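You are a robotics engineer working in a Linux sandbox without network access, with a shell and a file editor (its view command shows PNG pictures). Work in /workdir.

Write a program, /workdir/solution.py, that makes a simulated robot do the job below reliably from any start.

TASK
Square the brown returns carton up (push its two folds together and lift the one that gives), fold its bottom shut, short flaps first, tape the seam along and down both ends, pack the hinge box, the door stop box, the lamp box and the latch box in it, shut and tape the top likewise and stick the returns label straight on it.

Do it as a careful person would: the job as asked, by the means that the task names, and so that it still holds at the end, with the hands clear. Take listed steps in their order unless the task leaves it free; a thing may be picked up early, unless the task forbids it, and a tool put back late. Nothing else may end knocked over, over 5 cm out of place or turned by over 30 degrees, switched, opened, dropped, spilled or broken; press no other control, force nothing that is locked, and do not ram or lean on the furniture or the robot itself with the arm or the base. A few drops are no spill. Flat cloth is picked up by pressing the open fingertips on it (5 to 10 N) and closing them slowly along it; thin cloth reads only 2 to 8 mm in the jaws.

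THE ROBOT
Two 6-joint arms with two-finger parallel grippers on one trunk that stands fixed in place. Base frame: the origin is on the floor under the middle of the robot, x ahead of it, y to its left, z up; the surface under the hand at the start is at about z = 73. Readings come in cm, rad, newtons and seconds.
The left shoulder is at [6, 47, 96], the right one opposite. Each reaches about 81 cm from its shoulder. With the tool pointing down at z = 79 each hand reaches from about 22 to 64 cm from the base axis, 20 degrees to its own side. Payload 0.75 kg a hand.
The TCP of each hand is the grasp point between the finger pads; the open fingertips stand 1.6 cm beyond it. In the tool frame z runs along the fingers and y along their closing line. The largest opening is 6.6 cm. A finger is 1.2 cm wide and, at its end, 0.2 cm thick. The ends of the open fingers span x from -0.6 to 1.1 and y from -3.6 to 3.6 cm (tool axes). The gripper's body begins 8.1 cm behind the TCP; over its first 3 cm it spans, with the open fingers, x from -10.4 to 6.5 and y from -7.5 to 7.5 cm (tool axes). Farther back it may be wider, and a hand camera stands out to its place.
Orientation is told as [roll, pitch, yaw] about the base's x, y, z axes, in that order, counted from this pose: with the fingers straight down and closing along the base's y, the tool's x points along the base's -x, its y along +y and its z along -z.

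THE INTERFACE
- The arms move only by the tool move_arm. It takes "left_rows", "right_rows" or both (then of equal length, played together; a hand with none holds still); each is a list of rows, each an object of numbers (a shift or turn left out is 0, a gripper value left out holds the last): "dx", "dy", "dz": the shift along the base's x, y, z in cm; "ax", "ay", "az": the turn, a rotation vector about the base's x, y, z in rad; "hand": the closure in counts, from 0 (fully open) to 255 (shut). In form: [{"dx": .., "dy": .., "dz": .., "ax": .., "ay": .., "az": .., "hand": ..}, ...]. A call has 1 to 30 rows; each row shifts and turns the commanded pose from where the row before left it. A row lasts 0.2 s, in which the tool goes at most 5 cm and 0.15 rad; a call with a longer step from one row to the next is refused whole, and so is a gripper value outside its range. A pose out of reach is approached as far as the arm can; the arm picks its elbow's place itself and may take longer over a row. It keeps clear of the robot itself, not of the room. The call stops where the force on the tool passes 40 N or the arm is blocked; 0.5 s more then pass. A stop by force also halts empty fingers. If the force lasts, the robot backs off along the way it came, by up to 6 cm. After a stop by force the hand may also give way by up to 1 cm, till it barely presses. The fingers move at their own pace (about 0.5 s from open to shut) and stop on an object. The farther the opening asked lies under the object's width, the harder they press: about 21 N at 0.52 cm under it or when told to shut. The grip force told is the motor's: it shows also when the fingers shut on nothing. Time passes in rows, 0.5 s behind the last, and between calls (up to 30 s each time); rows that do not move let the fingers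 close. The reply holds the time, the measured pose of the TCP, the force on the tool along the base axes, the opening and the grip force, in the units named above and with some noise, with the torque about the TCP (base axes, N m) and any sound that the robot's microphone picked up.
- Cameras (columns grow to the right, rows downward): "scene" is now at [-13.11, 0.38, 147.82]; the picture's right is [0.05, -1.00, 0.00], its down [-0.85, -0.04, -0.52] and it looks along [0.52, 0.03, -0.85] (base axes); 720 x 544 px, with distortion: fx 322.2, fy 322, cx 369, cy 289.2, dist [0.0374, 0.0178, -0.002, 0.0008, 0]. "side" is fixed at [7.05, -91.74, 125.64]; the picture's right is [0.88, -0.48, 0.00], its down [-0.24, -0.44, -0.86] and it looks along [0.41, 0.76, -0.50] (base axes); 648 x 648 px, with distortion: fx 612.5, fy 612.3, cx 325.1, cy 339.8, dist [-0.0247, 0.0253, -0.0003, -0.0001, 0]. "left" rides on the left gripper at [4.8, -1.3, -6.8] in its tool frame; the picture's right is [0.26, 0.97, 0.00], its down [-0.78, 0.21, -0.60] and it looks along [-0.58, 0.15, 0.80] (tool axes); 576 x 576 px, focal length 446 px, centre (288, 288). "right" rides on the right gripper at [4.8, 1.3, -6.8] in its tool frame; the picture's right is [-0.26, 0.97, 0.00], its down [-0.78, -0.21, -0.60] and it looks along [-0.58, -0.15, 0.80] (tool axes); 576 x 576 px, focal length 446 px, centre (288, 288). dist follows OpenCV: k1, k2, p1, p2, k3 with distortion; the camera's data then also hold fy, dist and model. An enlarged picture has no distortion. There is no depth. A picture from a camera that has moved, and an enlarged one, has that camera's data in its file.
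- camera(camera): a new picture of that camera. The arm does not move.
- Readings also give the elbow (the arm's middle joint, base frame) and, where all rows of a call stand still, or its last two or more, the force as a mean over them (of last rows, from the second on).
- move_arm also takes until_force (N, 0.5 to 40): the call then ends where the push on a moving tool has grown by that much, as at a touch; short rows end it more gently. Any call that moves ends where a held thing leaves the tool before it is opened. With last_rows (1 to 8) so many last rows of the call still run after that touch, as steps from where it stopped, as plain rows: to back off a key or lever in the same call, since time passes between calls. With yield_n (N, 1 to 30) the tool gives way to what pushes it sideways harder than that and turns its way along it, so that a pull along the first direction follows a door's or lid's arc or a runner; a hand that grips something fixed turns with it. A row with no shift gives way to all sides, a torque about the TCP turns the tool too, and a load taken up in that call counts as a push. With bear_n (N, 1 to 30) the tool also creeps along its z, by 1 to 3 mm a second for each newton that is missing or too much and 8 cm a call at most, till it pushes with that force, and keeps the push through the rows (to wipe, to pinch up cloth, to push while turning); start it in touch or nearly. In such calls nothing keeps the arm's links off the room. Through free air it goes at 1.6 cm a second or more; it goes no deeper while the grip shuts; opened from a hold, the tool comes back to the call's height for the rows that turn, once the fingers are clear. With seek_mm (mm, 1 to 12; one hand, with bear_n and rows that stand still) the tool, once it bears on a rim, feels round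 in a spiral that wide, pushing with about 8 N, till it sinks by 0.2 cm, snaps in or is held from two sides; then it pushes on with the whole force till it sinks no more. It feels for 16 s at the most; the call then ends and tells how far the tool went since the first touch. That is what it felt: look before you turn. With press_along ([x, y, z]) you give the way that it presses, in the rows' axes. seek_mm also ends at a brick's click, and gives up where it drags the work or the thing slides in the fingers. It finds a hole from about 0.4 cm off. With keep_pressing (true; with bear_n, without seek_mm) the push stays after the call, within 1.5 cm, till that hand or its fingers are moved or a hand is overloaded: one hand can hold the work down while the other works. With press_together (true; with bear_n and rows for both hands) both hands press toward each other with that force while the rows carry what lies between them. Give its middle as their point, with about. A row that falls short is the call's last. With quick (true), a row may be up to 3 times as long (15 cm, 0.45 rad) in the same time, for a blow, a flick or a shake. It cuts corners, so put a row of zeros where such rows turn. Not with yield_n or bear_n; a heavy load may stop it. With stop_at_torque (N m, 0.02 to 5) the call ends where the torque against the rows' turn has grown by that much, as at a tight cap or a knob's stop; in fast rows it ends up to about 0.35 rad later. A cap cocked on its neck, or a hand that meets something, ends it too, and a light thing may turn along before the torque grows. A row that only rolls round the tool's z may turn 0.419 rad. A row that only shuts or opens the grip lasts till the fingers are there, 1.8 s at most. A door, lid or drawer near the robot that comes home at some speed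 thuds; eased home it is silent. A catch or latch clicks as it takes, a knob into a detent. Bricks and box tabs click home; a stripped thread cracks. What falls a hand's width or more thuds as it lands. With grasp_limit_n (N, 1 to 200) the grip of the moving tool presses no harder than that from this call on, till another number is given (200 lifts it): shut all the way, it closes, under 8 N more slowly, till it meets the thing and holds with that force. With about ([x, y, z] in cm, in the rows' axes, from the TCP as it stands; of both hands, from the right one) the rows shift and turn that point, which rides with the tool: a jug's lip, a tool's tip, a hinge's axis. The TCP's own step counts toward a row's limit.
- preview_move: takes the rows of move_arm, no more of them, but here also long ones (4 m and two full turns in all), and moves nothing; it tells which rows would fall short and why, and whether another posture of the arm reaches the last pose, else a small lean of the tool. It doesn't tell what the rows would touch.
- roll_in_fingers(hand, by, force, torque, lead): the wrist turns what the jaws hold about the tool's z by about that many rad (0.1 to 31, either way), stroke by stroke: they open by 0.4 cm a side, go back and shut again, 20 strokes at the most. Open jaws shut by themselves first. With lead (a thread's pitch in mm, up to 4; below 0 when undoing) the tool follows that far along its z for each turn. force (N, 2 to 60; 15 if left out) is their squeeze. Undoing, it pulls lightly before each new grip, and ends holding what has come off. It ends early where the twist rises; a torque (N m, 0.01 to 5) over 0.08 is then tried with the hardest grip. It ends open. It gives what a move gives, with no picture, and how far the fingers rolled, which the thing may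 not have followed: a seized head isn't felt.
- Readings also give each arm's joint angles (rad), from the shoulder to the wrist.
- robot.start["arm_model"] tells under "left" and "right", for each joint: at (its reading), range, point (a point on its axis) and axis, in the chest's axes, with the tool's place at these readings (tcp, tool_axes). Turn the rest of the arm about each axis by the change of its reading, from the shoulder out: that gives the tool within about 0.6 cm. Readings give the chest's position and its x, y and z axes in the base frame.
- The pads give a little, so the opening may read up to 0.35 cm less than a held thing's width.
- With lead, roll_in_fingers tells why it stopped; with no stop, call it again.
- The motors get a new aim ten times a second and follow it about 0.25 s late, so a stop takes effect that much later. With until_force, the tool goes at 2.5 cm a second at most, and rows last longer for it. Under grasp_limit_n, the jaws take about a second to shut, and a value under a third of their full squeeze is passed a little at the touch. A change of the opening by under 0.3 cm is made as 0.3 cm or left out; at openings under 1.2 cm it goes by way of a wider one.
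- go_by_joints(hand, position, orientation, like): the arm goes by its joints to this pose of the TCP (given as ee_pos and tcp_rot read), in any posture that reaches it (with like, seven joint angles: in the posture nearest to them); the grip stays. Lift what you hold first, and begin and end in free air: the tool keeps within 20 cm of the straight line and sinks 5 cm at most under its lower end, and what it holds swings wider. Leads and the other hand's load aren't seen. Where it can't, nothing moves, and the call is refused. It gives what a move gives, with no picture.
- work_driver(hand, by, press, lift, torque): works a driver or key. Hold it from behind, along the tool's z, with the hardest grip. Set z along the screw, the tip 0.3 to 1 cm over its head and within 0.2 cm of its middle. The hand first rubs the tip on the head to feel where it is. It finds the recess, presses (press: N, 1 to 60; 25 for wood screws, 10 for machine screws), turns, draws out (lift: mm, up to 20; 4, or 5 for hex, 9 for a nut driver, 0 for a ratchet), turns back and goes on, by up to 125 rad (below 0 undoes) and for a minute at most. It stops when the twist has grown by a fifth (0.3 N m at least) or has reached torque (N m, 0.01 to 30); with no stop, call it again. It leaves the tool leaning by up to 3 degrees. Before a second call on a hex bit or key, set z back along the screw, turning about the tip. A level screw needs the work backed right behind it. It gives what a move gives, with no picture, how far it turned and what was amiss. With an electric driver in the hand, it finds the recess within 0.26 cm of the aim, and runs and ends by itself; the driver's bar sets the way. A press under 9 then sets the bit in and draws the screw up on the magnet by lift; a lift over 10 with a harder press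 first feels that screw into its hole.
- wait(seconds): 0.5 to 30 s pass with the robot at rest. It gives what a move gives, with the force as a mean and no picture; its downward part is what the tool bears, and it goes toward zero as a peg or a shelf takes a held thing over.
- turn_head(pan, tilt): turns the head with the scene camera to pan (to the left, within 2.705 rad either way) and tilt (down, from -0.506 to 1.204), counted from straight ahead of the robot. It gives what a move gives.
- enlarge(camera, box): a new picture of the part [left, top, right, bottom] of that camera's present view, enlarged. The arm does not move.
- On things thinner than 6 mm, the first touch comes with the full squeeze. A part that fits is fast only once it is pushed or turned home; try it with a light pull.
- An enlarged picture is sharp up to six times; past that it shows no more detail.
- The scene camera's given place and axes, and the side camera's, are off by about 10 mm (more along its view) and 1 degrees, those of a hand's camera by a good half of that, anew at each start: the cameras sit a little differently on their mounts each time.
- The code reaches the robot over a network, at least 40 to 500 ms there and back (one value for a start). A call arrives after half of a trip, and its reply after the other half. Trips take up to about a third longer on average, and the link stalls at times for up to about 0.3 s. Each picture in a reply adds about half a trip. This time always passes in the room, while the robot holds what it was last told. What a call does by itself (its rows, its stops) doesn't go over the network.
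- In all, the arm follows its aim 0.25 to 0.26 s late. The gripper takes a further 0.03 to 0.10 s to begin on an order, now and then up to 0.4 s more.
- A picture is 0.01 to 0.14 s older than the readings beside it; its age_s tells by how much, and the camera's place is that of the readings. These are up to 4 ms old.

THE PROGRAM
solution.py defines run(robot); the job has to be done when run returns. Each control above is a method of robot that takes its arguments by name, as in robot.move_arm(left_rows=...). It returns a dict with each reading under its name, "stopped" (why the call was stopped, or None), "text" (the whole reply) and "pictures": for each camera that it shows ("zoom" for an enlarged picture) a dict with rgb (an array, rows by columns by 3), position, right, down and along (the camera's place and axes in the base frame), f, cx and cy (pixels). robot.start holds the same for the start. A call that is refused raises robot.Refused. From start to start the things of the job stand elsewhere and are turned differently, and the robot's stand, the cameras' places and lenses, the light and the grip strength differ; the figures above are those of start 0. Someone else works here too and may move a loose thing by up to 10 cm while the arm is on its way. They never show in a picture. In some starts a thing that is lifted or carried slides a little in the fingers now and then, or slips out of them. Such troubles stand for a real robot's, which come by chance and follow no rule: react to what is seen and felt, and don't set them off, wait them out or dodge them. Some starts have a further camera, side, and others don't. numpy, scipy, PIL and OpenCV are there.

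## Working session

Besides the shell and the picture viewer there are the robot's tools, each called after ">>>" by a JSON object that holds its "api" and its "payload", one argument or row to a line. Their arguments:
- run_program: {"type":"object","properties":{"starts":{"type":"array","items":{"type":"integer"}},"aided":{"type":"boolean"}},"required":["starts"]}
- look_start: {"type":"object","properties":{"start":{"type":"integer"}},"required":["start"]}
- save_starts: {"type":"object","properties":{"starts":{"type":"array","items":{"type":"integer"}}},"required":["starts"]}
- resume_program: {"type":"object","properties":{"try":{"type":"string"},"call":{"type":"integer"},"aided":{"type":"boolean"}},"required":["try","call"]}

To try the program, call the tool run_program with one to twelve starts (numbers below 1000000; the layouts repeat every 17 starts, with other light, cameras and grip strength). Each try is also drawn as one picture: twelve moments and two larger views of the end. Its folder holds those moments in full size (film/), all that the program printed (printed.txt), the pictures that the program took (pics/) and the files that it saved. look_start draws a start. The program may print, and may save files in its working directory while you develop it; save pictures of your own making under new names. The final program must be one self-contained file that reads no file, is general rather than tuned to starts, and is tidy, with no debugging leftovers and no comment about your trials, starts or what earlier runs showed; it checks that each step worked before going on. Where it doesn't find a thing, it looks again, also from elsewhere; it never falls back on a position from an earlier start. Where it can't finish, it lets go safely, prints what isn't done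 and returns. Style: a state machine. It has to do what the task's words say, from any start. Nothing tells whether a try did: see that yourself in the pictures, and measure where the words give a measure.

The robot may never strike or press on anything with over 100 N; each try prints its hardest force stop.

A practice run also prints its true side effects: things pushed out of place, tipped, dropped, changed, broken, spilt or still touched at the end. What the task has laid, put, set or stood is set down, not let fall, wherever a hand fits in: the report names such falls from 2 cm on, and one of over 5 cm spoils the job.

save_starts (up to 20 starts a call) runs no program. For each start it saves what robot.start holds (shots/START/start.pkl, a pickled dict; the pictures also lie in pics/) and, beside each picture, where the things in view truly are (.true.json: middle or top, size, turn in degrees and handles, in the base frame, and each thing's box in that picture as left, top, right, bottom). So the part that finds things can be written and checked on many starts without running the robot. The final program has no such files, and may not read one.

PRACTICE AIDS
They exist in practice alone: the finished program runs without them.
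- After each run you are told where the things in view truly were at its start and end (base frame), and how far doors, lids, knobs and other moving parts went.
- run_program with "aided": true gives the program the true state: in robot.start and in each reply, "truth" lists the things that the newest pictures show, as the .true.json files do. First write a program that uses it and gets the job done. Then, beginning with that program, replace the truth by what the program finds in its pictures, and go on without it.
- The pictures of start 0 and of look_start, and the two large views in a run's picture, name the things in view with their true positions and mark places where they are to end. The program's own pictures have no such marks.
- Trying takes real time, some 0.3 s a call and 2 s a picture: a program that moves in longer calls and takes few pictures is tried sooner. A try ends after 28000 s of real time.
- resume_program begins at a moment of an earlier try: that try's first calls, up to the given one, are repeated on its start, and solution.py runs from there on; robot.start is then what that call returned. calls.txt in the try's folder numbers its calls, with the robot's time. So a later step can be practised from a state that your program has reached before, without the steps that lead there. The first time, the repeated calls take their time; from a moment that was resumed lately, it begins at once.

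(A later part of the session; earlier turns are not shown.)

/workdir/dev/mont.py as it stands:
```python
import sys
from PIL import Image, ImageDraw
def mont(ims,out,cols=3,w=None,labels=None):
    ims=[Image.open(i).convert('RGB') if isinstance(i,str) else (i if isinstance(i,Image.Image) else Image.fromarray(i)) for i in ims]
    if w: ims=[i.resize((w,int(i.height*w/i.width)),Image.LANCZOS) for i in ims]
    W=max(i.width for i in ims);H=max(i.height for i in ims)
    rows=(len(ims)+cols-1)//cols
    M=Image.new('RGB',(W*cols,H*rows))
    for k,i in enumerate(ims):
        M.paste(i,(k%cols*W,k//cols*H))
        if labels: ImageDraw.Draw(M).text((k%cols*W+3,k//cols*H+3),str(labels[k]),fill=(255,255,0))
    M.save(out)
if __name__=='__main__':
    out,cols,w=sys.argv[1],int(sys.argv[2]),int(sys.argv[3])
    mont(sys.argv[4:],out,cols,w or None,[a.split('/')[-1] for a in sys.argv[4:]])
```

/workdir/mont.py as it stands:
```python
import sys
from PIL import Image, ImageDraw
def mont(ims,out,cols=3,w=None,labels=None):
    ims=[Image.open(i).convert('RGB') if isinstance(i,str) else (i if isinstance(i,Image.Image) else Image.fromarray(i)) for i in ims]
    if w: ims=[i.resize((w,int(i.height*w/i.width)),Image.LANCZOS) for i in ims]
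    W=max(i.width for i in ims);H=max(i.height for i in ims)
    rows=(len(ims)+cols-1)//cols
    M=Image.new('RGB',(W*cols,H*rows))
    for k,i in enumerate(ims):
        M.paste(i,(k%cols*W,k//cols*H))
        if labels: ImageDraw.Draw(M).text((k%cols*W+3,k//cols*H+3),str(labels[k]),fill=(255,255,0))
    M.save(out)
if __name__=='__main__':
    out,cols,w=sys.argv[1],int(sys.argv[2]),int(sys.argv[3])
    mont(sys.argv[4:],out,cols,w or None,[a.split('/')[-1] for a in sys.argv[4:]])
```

```bash
cd /workdir && cat src/z_dev.py dev/mx.py lg.sh last.sh dev/sub.py dev/roll.py
```

```text
# ================================================================ dev only
import pickle, builtins, traceback, warnings, os, time
warnings.filterwarnings('ignore')
np.set_printoptions(precision=1,suppress=True,linewidth=220)
_log=open('log.txt','w')
def print(*a,**k):
    _log.write(' '.join(map(str,a))+'\n'); _log.flush()
class Spy:
    "counts calls, keeps the newest truth, stores pictures' truth"
    def __init__(s,robot):
        s.robot=robot; s.Refused=robot.Refused; s.start=robot.start; s.T={}; s.last={}; s.n=0; s.t=robot.start.get('t',0); s.note(robot.start); s.state=''; s.reply=robot.start
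    def note(s,r):
        s.t=r.get('t',s.t)
        if 'left_ee_pos' in r: s.reply=r
        if r.get('truth') and r.get('pictures'):
            s.last={t['name'].replace('brown returns carton','C'):t for t in r['truth']}; s.T.update(s.last)
    def __getattr__(s,name):
        if name.startswith('__'): raise AttributeError(name)
        def f(**k):
            s.n+=1; r=getattr(s.robot,name)(**k); s.note(r)
            if name in('camera','enlarge'):
                with open('shots.pkl','ab') as o: pickle.dump(dict(n=s.n,state=s.state,call=name,args=k,truth=r.get('truth'),reply={a:b for a,b in s.reply.items() if a.startswith(('left_','right_'))}),o)
                return r
            ex=[l for l in r['text'].split('\n') if l and not l.startswith(('t:','left_','right_','chest','head ','head:','left joints','right joints','stops so far','hardest press'))]
            if ex: print(f'   ! {s.n} {s.t}',str(ex)[:200])
            if FILM and s.state in FILM and name=='move_arm':
                j=s.job; j.arms.reply=r; snap(s,j.carton.lid.p,FILM[s.state],CAM); c,up=true_carton(s.last,j.carton); print('      ~',cs_(c),f'up {up:.1f}')
            if TRACE and s.state in TRACE and name!='wait':
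                a=s.job.arms; a.reply=r
                for h in HANDS:
                    if h+'_rows' in k or k.get('hand')==h: st(a,h)
            return r
        return f
RENAME={}; FILM={}; CAM='side'; TRACE=(); STOP=None; RESUME=None; HOOK={}
def st(a,h,tag=''):
    print(f'  {tag} n={a.robot.n} t={a.robot.t} {h[0]} p{a.pose(h).p} err{a.error(h)} P{a.goal[h].force} F{a.force(h)} w{a.opening(h)}')
def _proj(c,P):
    P=np.asarray(P,float)-c['position']; return np.array([c['f']*(P@c['right'])/(P@c['along'])+c['cx'],c['f']*(P@c['down'])/(P@c['along'])+c['cy']])
def snap(robot,P,rad=20,cam='side'):
    if not hasattr(Spy,'cams'): Spy.cams={}
    if cam not in Spy.cams:
        try: Spy.cams[cam]=robot.start.get('pictures',{}).get(cam) or robot.camera(camera=cam)['pictures'][cam]
        except robot.Refused: Spy.cams[cam]=None
    if Spy.cams[cam] is None: return snap(robot,P,rad,'scene')
    c=Spy.cams[cam]; uv=_proj(c,P); s=c['f']*rad/np.linalg.norm(np.array(P)-c['position']); H,W=c['rgb'].shape[:2]
    return robot.enlarge(camera=cam,box=[int(max(0,uv[0]-1.32*s)),int(max(0,uv[1]-s)),int(min(W,uv[0]+1.32*s)),int(min(H,uv[1]+s))])
def cs_(c): return f'({c.x:.1f},{c.y:.1f}) yaw {c.yaw:.0f} roll {c.roll:.0f} th {c.corner:.1f} N{c.near:.0f} F{c.far:.0f} L{c.left:.0f} R{c.right:.0f} | '+' '.join(f'{x:.0f}' for x in c[9:])
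def true_carton(T,guess):
    "the model fitted to the true parts; gives the carton and its height above resting"
    best=None; W=('front','back','left','right')
    for flip,spun in itertools.product((0,1),(0,1)):
        w=list(W)
        if flip: w[:2]=w[1::-1]
        if spun: w=[w[1],w[0],w[3],w[2]]
        ends=('top','bottom') if flip else('bottom','top')
        names=['C' if x=='front' else f'C {x} wall' for x in w]+[f'C {x} {e} flap' for e in ends for x in w]
        v=np.array(guess,float)
        for k,f in(('C left wall',0),('C right wall',0),('C back wall',1)):
            if k in T: v[4]=180-T[k]['now'] if f!=flip else T[k]['now']
        for i,k in enumerate(names[4:]):
            if k in T: v[5+i]=T[k]['now']
        idx=[i for i,k in enumerate(names) if k in T]
        if len(idx)<3: return guess,0
        P=np.array([T[names[i]]['centre'] for i in idx])
        def f(x): return np.r_[(carton_panels(np.r_[x[:4],v[4:]])[0][idx]+x[4]*Z-P).ravel(),1e-3*(x[2:4]-v[2:4])]
        r=least_squares(f,np.r_[v[:4],0]); cost=r.cost+1e-3*(abs(wrap(r.x[2]-guess.yaw))+abs(wrap(r.x[3]-guess.roll)))
        if best is None or cost<best[0]: best=cost,Carton(*r.x[:2],wrap(r.x[2]),wrap(r.x[3]),*v[4:]),r.x[4]
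    return best[1:]
def true_gun(t,G0):
    c,h=np.array(t['centre']),np.array(t['handles'][0])
    def f(x):
        G=exp(x)@G0; u=G[:,0]
        return np.r_[(G@[9.35,1.8,0]-(c-h))/.06,(np.degrees(np.arccos(np.clip(G[2,2],-1,1)))-t['tilt'])/.4,(u[1]*cos(t['yaw'])-u[0]*sin(t['yaw']))/.01,x/.15]
    return Pose(h,exp(least_squares(f,np.zeros(3)).x)@G0)
class TrueEyes:
    def __init__(s,arms): s.arms=arms
    @property
    def robot(s): return s.arms.robot
    def see(s,P,rad,name):
        snap(s.robot,P,rad,'scene')
        if name not in s.robot.last: s.robot.camera(camera='scene')
        if name not in s.robot.T: raise Trouble(name+' is not in view')
        return s.robot.T[name]
    def carton(s,guess,**doubts):
        snap(s.robot,guess.pose.p,24,'scene'); c,up=true_carton(s.robot.last,guess); print(f'    carton n={s.robot.n}',cs_(c),f'up {up:.1f}'); return c
    def find_flat_carton(s): return s.carton(Carton(42,-22,-90,**FLAT))
    def gun(s,near=None):
        t=s.see((43,-55,76) if near is None else near.at((9,0,0)),20,'blue tape gun'); return Pose(level(t['handles'][0],BENCH+GUN_HEIGHT),turn(Z,t['yaw']))
    def held_gun(s,guess): return true_gun(s.see(guess.at((12,0,0)),17,'blue tape gun'),guess.R)
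    def tray(s):
        t=s.see((37,17,74),20,'spares tray'); return Pose(level(t['centre'],BENCH),turn(Z,t['yaw']))
    def label(s,near=None):
        t=s.see((54,12,80) if near is None else near.p,16,'returns label'); return Pose(np.array(t['centre']),turn(Z,t['yaw']+90))
    def box(s,name,near=None):
        t=s.see((37,17,76) if near is None else near.pose.p,16 if near is None else 10,name); return block(t['centre'],BOXES[name],t['yaw'])
if 'Eyes' not in globals(): Eyes=TrueEyes
def run(robot):
    robot=Spy(robot)
    if RESUME:
        name,robot.n,robot.T,data=pickle.loads(RESUME); job=Job.__new__(Job); job.__dict__=_thaw(data); name=RENAME.get(name,name); job.arms.robot=robot; robot.reply=job.arms.reply; [job.__dict__.setdefault(k,v) for k,v in Job(robot).__dict__.items()]
    else: name='survey'; job=Job(robot)
    robot.job=job; state=getattr(job,name); counts={}
    try:
        while state:
            name=robot.state=state.__name__; counts[name]=counts.get(name,0)+1
            job.arms.robot=None; job.arms.reply={k:v for k,v in job.arms.reply.items() if k not in('pictures','truth','arm_model')}
            with open('states.pkl','ab') as o: pickle.dump((name,robot.n,pickle.dumps((name,robot.n,robot.T,_freeze(job.__dict__)))),o)
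            job.arms.robot=robot
            print(f'== {name} n={robot.n} t={robot.t}')
            if STOP and STOP(name,job) or counts[name]>LOOPS: break
            if name in HOOK: HOOK[name](job)
            state=job.step(state) if RECOVER else state()
    except Exception:
        print('FAILED',''.join(traceback.format_exc().splitlines(True)[-7:])); snap(robot,(40,-15,85),34)
        for h in HANDS: st(job.arms,h)
LOOPS=5; RECOVER=False
import io
class _P(pickle.Pickler):
    def persistent_id(s,o):
        return o.__name__ if isinstance(o,type) and globals().get(o.__name__) is o and o.__module__==Pose.__module__ else None
class _U(pickle.Unpickler):
    def persistent_load(s,n): return globals()[n]
def _freeze(o):
    b=io.BytesIO(); _P(b).dump(o); return b.getvalue()
def _thaw(b): return _U(io.BytesIO(b)).load()
# mx.py [RUN STATE [NTH]] : solution.py = src/* + dev/cfg.py; with RUN, prepared for resuming at that state. EYES=1 uses the real eyes
import sys,glob,pickle,os
fs=[f for f in sorted(glob.glob('/workdir/src/*.py')) if os.environ.get('EYES') or '/d_' not in f]
s=''.join(open(f).read() for f in fs)+open('/workdir/dev/cfg.py').read()
if len(sys.argv)>2:
    d=[d for d in sorted(glob.glob('/workdir/runs/*')) if os.path.basename(d).startswith(sys.argv[1])][0]; L=[]
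    with open(d+'/states.pkl','rb') as f:
        while True:
            try: L.append(pickle.load(f))
            except EOFError: break
    name,n,b=[x for x in L if x[0]==sys.argv[2]][int(sys.argv[3]) if len(sys.argv)>3 else 0]
    s+=f'\nRESUME={b!r}\n'; print('resume',os.path.basename(d),'call',n)
open('/workdir/solution.py','w').write(s); compile(s,'s','exec')
#!/bin/bash
# lg.sh [RUN] : logs of all tries of the newest run (env G= grep pattern, N= last lines, W= width)
R=${1:-$(ls runs | tail -1 | cut -c1-3)}; date +%d.%H:%M
for d in runs/${R}_*; do echo "## $d"; grep -a "${G:-.}" $d/log.txt | tail -n ${N:-200} | cut -c1-${W:-170}; done
#!/bin/bash
# last.sh [cols] [width]: print log of the newest run and montage its pictures
D=${D:-$(ls -d runs/* | tail -1)}; echo $D; date
[ -z "$Q" ] && cut -c1-${W:-200} $(find $D -name log.txt)
python3 -c "import cv2,numpy;cv2.imwrite(\"v/a.png\",numpy.zeros((8,8,3),numpy.uint8))"
F=$(ls $D/pics/*.png | grep "${G:-zoom}"); [ -n "$F" ] && python3 mont.py v/a.png ${1:-4} ${2:-480} $F
def sub(f,a,b,n=1):
    f='/workdir/src/'+f+'.py' if '/' not in f else f
    s=open(f).read(); assert a in s,(f,a); open(f,'w').write(s.replace(a,b) if n==0 else s.replace(a,b,n))
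def cut(f,a,b,new):
    "replace from the start of a up to the start of b"
    f='/workdir/src/'+f+'.py' if '/' not in f else f
    s=open(f).read(); i=s.index(a); j=s.index(b,i+1) if b else len(s); open(f,'w').write(s[:i]+new+s[j:])
# roll.py RUN : true roller place in the lid's frame at each picture of the taping states
exec(open('/workdir/dev/off.py').read())
d=rundir(sys.argv[1]); first=[x for x in pk(d+'/states.pkl') if x[0].startswith('tape')][0][0]; j,T=thaw(sys.argv[1],first); c=j.carton
for s in pk(d+'/shots.pkl'):
    if not s['state'].startswith(('tape','return')) or not s['truth']: continue
    T={t['name'].replace('brown returns carton','C'):t for t in s['truth']}
    if 'blue tape gun' not in T: continue
    j.arms.reply=s['reply']; h=j.arms.pose(RIGHT); g=true_gun(T['blue tape gun'],(h@GUN_HELD.inverse()).R); c=true_carton(T,c)[0]; L=c.lid
    hd=L.R.T@g.R[:,0]; held=h.inverse()@g
    print(s['n'],'roller',L.local(g.at(ROLLER)).round(1),'axis',np.degrees(L.R.T@g.R[:,2])[[0,2]].round(1),'lean %.0f'%np.degrees(np.arctan2(-hd[2],-hd[0])),'in hand',held.at(ROLLER).round(1),np.degrees(log(held.R@GUN_HELD.R)).round(0))
```

```bash
cd /workdir; python3 mont.py v/a.png 4 480 runs/081_start14/pics/{264,267,271,275,279,282,284,286,288,290,292,293,295,297,300}_zoom.png
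```

```text
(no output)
```

View /workdir/v/a.png

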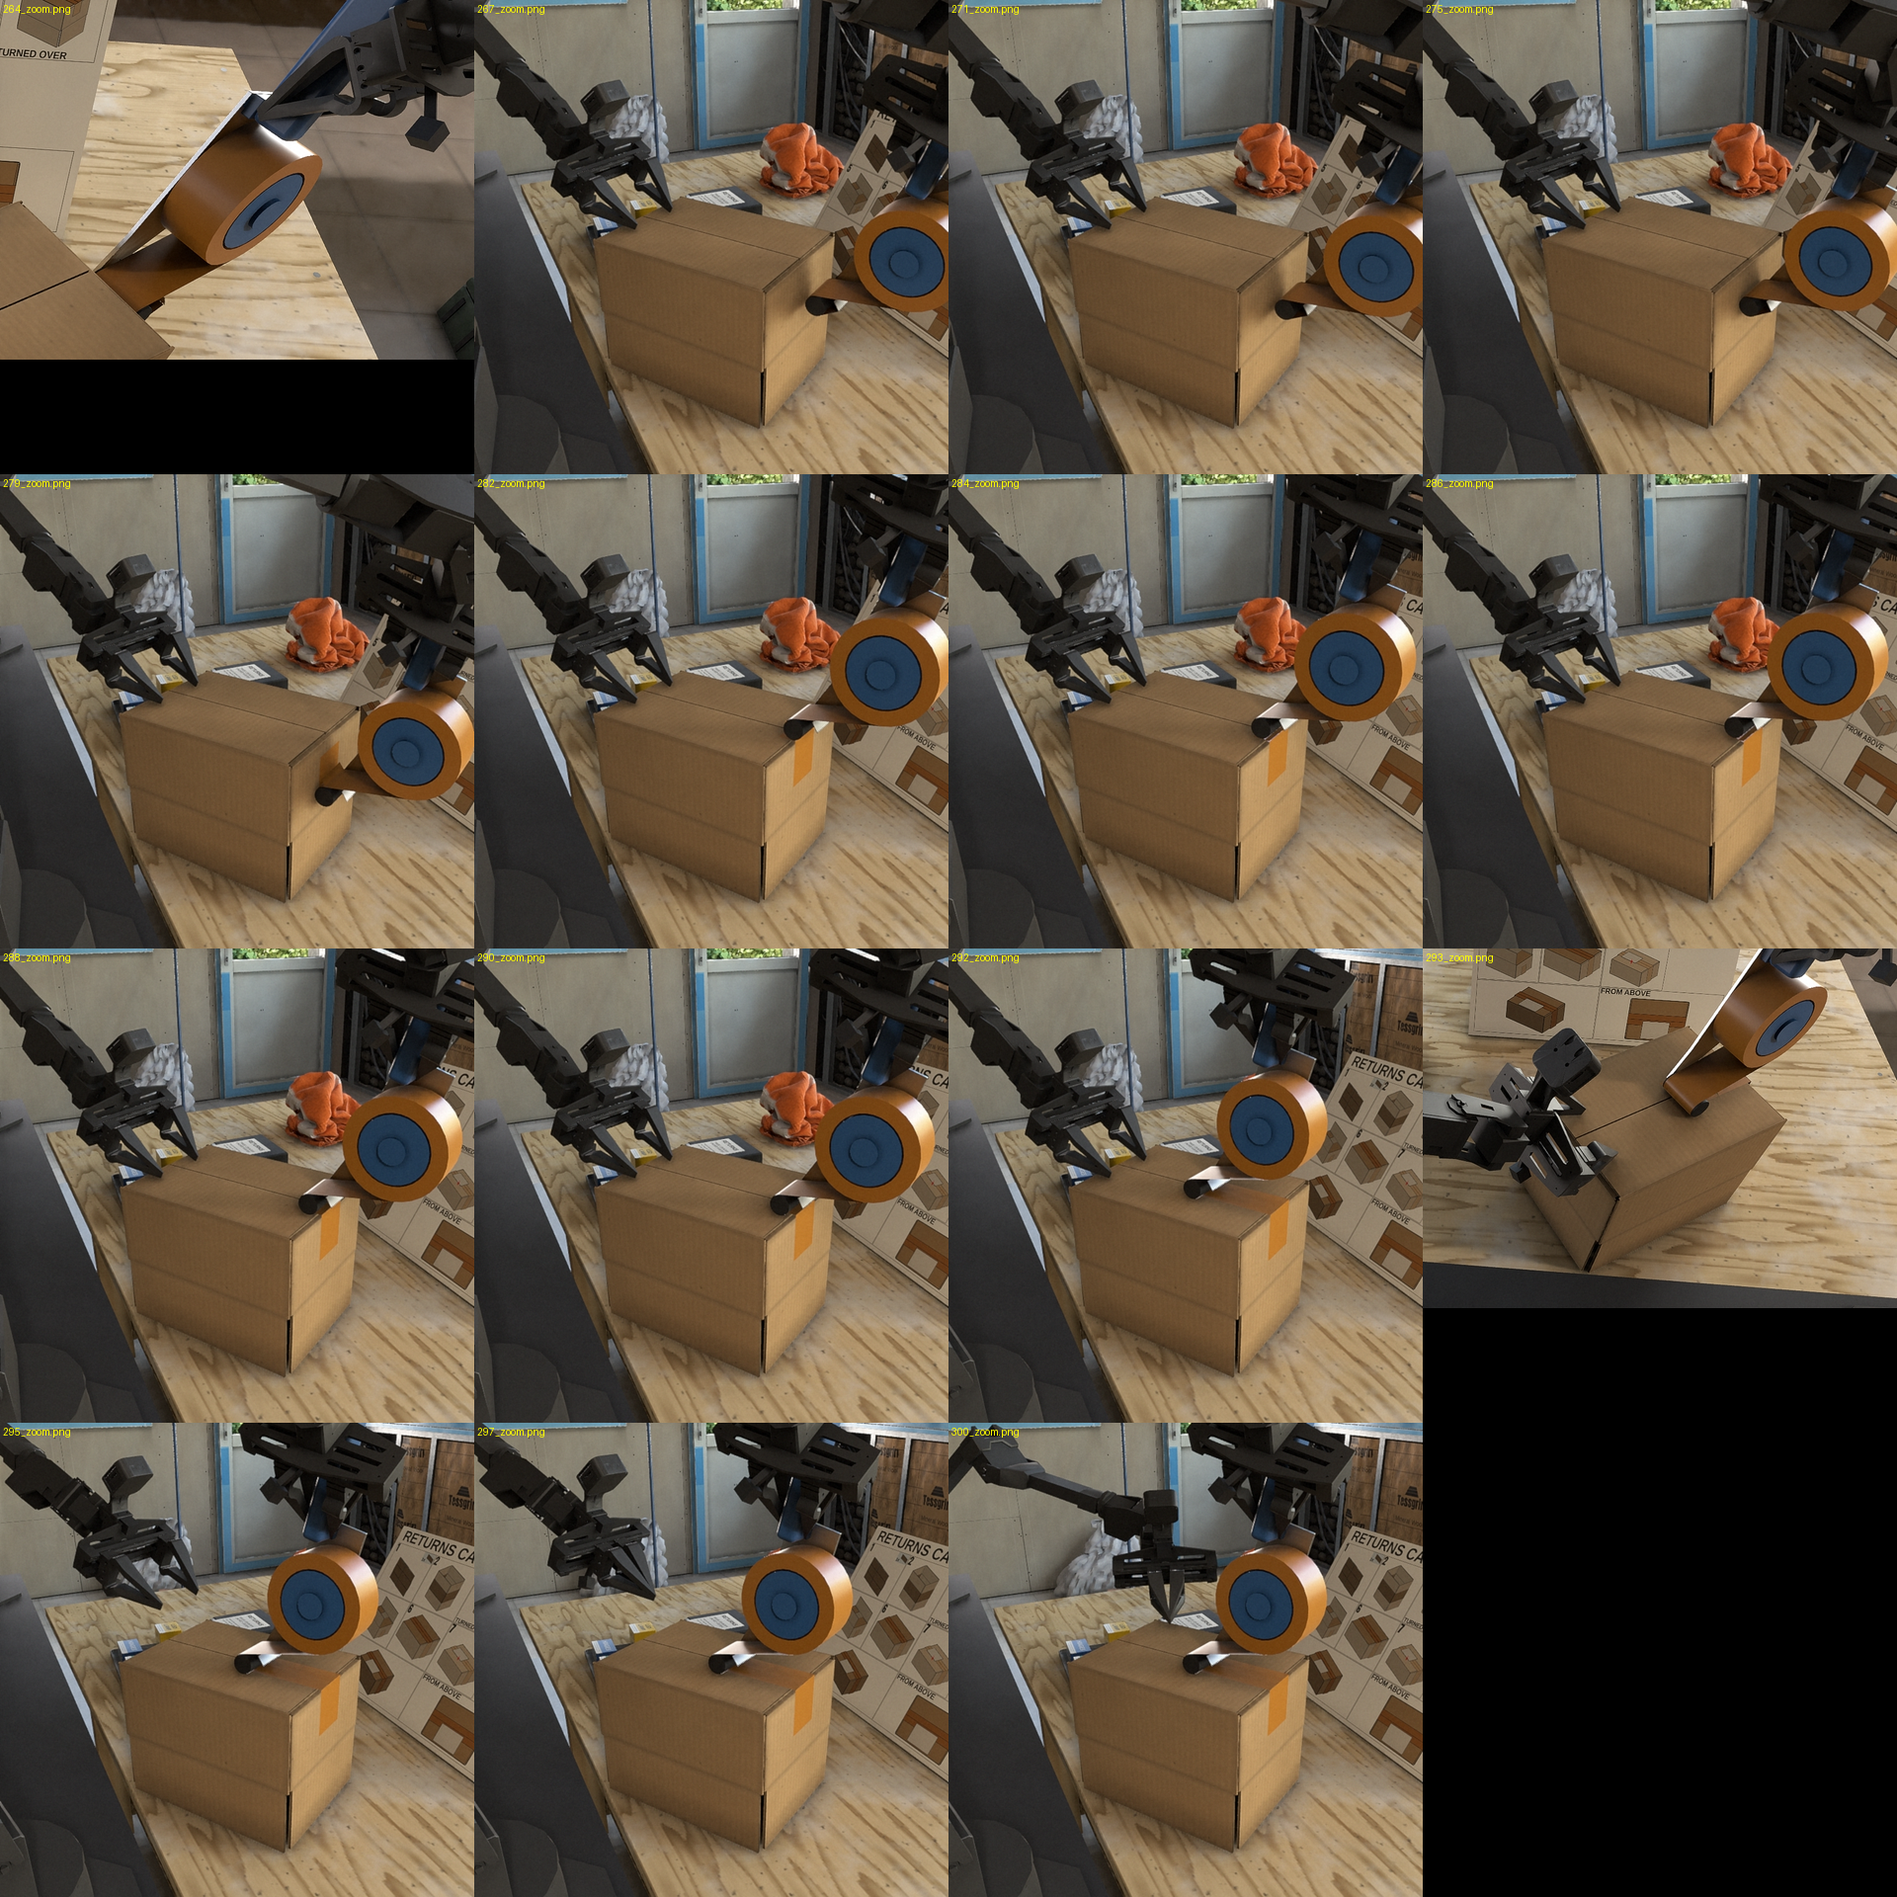

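```bash
cd /workdir && ls runs/081_start14/pics/*zoom.png | tail -22; python3 mont.py v/a.png 4 480 $(ls runs/081_start14/pics/*zoom.png | tail -16 | head -16)
```

```text
runs/081_start14/pics/295_zoom.png
runs/081_start14/pics/297_zoom.png
runs/081_start14/pics/300_zoom.png
runs/081_start14/pics/303_zoom.png
runs/081_start14/pics/305_zoom.png
runs/081_start14/pics/306_zoom.png
runs/081_start14/pics/308_zoom.png
runs/081_start14/pics/310_zoom.png
runs/081_start14/pics/312_zoom.png
runs/081_start14/pics/314_zoom.png
runs/081_start14/pics/315_zoom.png
runs/081_start14/pics/317_zoom.png
runs/081_start14/pics/320_zoom.png
runs/081_start14/pics/322_zoom.png
runs/081_start14/pics/324_zoom.png
runs/081_start14/pics/326_zoom.png
runs/081_start14/pics/328_zoom.png
runs/081_start14/pics/330_zoom.png
runs/081_start14/pics/333_zoom.png
runs/081_start14/pics/338_zoom.png
runs/081_start14/pics/346_zoom.png
runs/081_start14/pics/347_zoom.png
```

View /workdir/v/a.png

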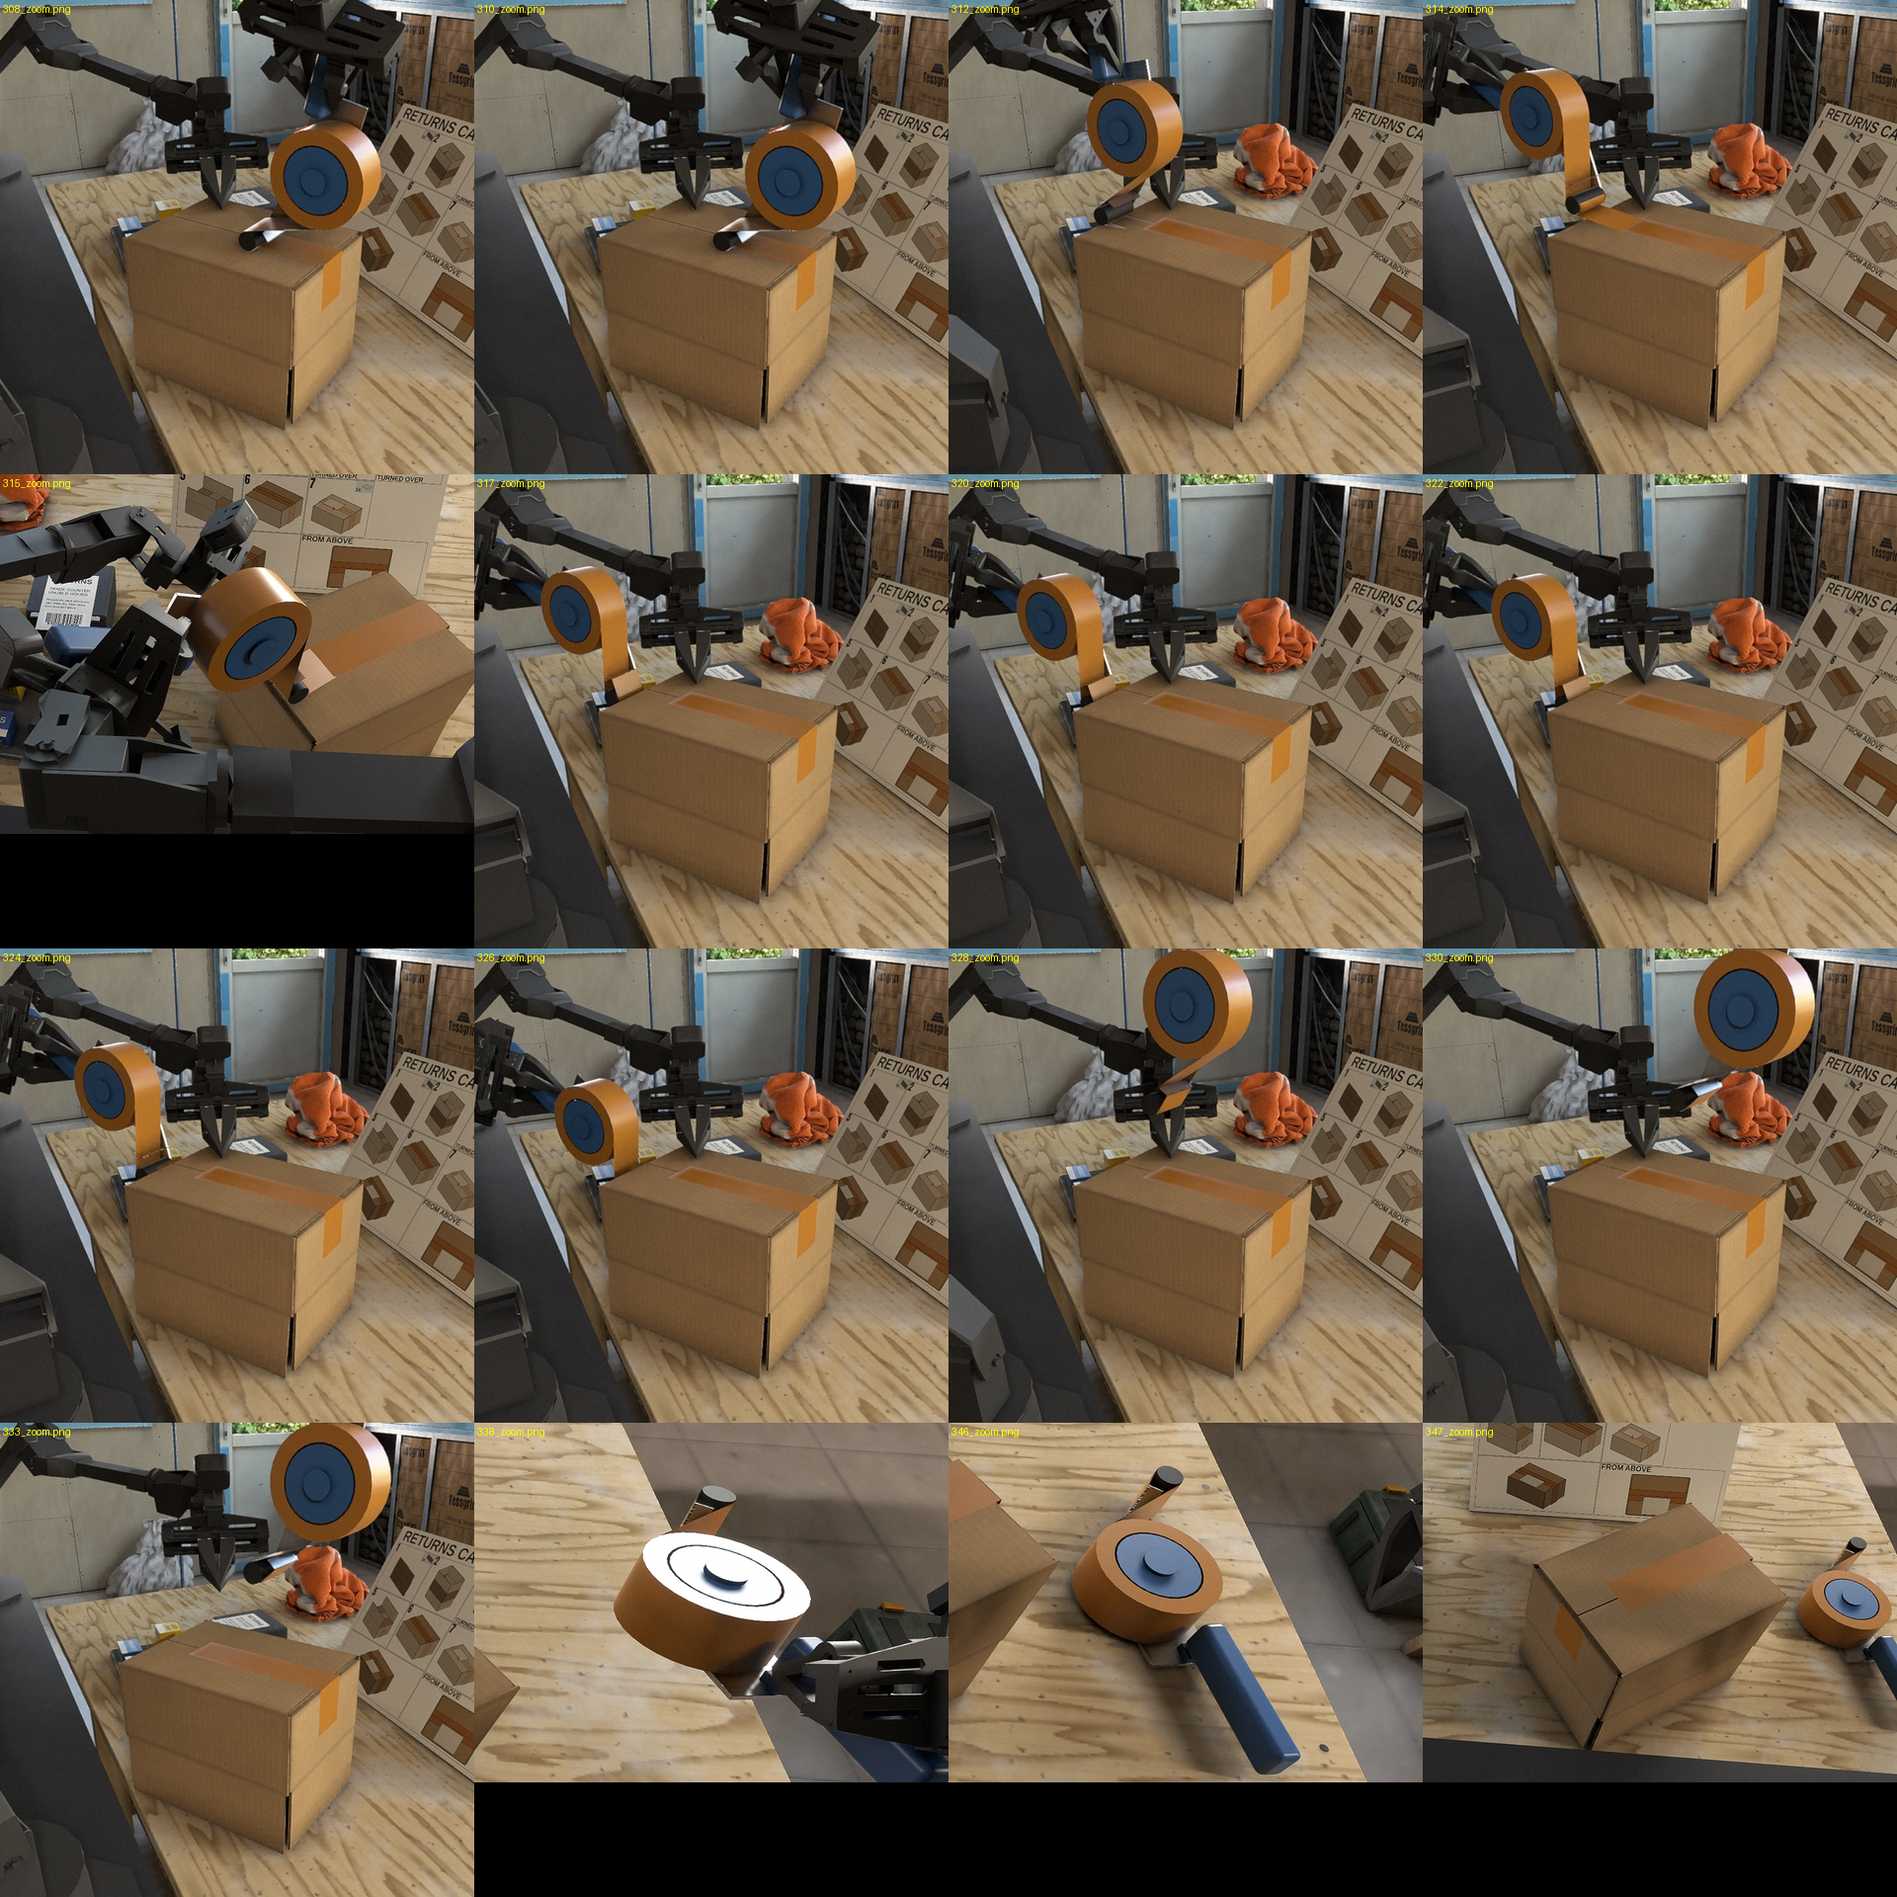

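```bash
cd /workdir && python3 dev/roll.py 081; G='!\|==' ./lg.sh 081 | head -60; cat dev/off.py
```

```text
214 roller [18.3 -1.5  1.7] axis [-38.6  22.3] lean 50 in hand [11.5  3.9 14. ] [-1. -1.  1.]
215 roller [18.3 -1.5  1.7] axis [-38.6  22.3] lean 50 in hand [11.5  3.9 14. ] [-1. -1.  1.]
217 roller [17.  -1.  -1.4] axis [-1.1 -1.1] lean 68 in hand [11.2  4.  14. ] [-1. -2.  2.]
218 roller [17.  -1.  -1.4] axis [-1.1 -1.1] lean 68 in hand [11.2  4.  14. ] [-1. -2.  2.]
219 roller [17.  -1.  -1.4] axis [-1.1 -1.1] lean 68 in hand [11.2  4.  14. ] [-1. -2.  2.]
221 roller [16.7 -0.3 -4.5] axis [-0.3  0.9] lean 70 in hand [11.2  4.  14. ] [-1. -2.  2.]
223 roller [16.5 -0.6 -4.5] axis [1. 1.] lean 70 in hand [11.3  4.  14. ] [-2. -2.  1.]
225 roller [16.2 -0.7 -4.4] axis [0.1 1.9] lean 69 in hand [11.3  4.  14. ] [-1. -2.  2.]
226 roller [16.2 -0.7 -4.4] axis [0.1 1.9] lean 69 in hand [11.3  4.  14. ] [-1. -2.  2.]
228 roller [14.9  0.2 -3.5] axis [-0.5  0.7] lean 70 in hand [11.2  4.1 14.1] [-1. -2.  2.]
230 roller [14.7 -0.3 -4. ] axis [0.2 1. ] lean 70 in hand [11.2  3.9 14. ] [-1. -2.  1.]
232 roller [14.7 -0.6 -3.9] axis [0.8 0.9] lean 69 in hand [11.3  4.  13.9] [-2. -2.  1.]
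234 roller [13.5 -0.4 -3.8] axis [ 1.6 -0. ] lean 70 in hand [11.4  3.8 14. ] [-2. -2.  0.]
236 roller [13.6 -0.3 -4.1] axis [-1.2  1. ] lean 71 in hand [11.3  3.5 14.2] [ 1. -2.  2.]
238 roller [13.4 -0.7 -3.9] axis [-0.7  0.9] lean 72 in hand [11.3  3.4 14.1] [ 1. -2.  1.]
240 roller [13.4 -0.6 -5.9] axis [-1.6  0.9] lean 72 in hand [11.3  3.5 14.2] [ 1. -2.  2.]
242 roller [12.4 -0.8  2.2] axis [1.5 1. ] lean 72 in hand [11.6  3.3 14.1] [-0. -2. -1.]
244 roller [11.6 -0.8  2.3] axis [1.1 0.9] lean 74 in hand [11.5  3.5 14. ] [-0. -2. -0.]
246 roller [11.2 -0.7  2.3] axis [1.2 1.1] lean 73 in hand [11.6  3.6 14. ] [-1. -2. -0.]
248 roller [10.7 -0.2  1.7] axis [-0.9  0.7] lean 71 in hand [11.2  4.3 14. ] [-1. -2.  3.]
250 roller [10.7 -0.9  1.7] axis [1.7 1.1] lean 71 in hand [11.5  4.3 13.8] [-3. -1.  1.]
252 roller [ 2.5 -1.1  1.7] axis [0.5 1.9] lean 74 in hand [11.6  4.4 13.9] [-2. -1.  2.]
253 roller [ 2.6 -1.   1.6] axis [0.1 1.8] lean 75 in hand [11.6  4.2 14. ] [-2. -1.  2.]
255 roller [ 2.5 -1.   1.8] axis [0.4 1.7] lean 75 in hand [11.5  4.3 13.9] [-2. -1.  2.]
257 roller [ 2.5 -1.   1.8] axis [0.4 1.7] lean 75 in hand [11.5  4.3 13.9] [-2. -1.  2.]
260 roller [ 2.5 -1.   1.8] axis [0.4 1.7] lean 75 in hand [11.5  4.3 13.8] [-2. -1.  2.]
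262 roller [ 2.5 -0.9  1.8] axis [-0.6  1.7] lean 75 in hand [11.4  4.3 13.9] [-2. -2.  3.]
264 roller [ 2.4 -1.   1.8] axis [-0.5  1.9] lean 74 in hand [11.4  4.4 13.8] [-2. -1.  3.]
265 roller [ 2.4 -1.   1.8] axis [-0.5  1.9] lean 74 in hand [11.4  4.4 13.8] [-2. -1.  3.]
267 roller [ 2.9 -1.   1.5] axis [-0.   0.5] lean 76 in hand [11.5  4.4 13.9] [-2. -1.  3.]
269 roller [ 2.9 -1.1  1.6] axis [0.9 0.6] lean 76 in hand [11.5  4.5 13.9] [-2. -1.  3.]
271 roller [-11.7  -1.6   1.5] axis [0.4 1.4] lean 100 in hand [12.   4.2 13.8] [-2. -0.  3.]
273 roller [-11.8  -1.5   2.8] axis [-0.1  1.5] lean 151 in hand [12.1  4.1 14.2] [-2. -0.  2.]
274 roller [-11.8  -1.5   2.8] axis [-0.1  1.5] lean 151 in hand [12.1  4.1 14.2] [-2. -0.  2.]
276 roller [-14.8  -1.1  -0.6] axis [0.2 0.5] lean 150 in hand [12.2  4.1 14.1] [-2. -0.  2.]
278 roller [-14.6  -1.3  -1.4] axis [-0.5  0.4] lean 151 in hand [12.2  4.1 14.1] [-1.  0.  2.]
280 roller [-14.6  -1.2  -1.5] axis [0.6 1.5] lean 151 in hand [12.1  4.3 14.1] [-2. -0.  2.]
282 roller [-13.8  -1.4  -0.9] axis [-0.7  0.6] lean 147 in hand [12.1  4.9 13.8] [-3.  0.  4.]
284 roller [-13.7  -1.3  -5.8] axis [-0.2  0.5] lean 147 in hand [12.2  4.8 13.8] [-4.  0.  3.]
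286 roller [-3.3 -1.4 10.6] axis [-0.5  1.5] lean 96 in hand [11.8  4.7 13.9] [-3. -1.  4.]
288 roller [ 3.8 -1.5 12.4] axis [-0.3  1.7] lean 83 in hand [11.6  4.7 13.8] [-3. -1.  3.]
290 roller [ 3.6 -0.4 12.5] axis [1.3 1.9] lean 82 in hand [11.7  4.7 13.7] [-4. -1.  2.]
295 roller [42.9 -1.3 -4.8] axis [ 6.1 56.3] lean 155 in hand [11.8  4.3 14.1] [-1. -1.  3.]
302 roller [ 42.7  -1.  -15.7] axis [-0.2 57.3] lean -180 in hand [-25.9  -5.   30. ] [-60.   6. 162.]
303 roller [ 42.7  -1.  -15.7] axis [-0.2 57.3] lean -180 in hand [-25.9  -5.   30. ] [-60.   6. 162.]
30.04:07
## runs/081_start14
== check_long_flaps n=188 t=232.2
== hold_long_flaps n=191 t=234.0
== check_long_flaps n=199 t=240.4
== fetch_gun n=200 t=240.4
== tape_right_end n=212 t=256.0
   ! 237 276.4 ['heard: rip']
   ! 239 277.9 ['heard: rip']
   ! 241 281.6 ['heard: rip']
   ! 251 289.1 ['heard: rip, rip']
== tape_left_end n=253 t=289.1
   ! 270 306.4 ['heard: rip, rip']
   ! 275 311.9 ['heard: snap']
   ! 281 316.2 ['heard: rip']
   ! 283 318.7 ['heard: rip']
   ! 285 325.5 ['heard: snap']
== return_gun n=292 t=333.8
== lay_on_side n=303 t=352.6
# offline: load the program's modules with a stub robot
import glob,pickle,os,sys,tempfile
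os.chdir(tempfile.mkdtemp())
exec(''.join(open(f).read() for f in sorted(glob.glob('/workdir/src/*.py')) if os.environ.get('EYES') or '/d_' not in f))
print=builtins.print
def shots(s):
    import json
    T={}
    for f in glob.glob(f'/workdir/shots/{s}/pics/*.true.json'):
        for t in json.load(open(f))['things']: T[t['name'].replace('brown returns carton','C')]=t
    return T
class Stub:
    class Refused(Exception): pass
    def __init__(s,n=0): s.start=pickle.load(open(f'/workdir/shots/{n}/start.pkl','rb'))
def pk(path):
    L=[]
    with open(path,'rb') as f:
        while True:
            try: L.append(pickle.load(f))
            except EOFError: return L
def rundir(r): return [d for d in sorted(glob.glob('/workdir/runs/*')) if os.path.basename(d).startswith(r)][0]
def thaw(r,state,nth=0):
    name,n,T,data=pickle.loads([x for x in pk(rundir(r)+'/states.pkl') if x[0]==state][nth][2])
    j=Job.__new__(Job); j.__dict__=_thaw(data); return j,T
```

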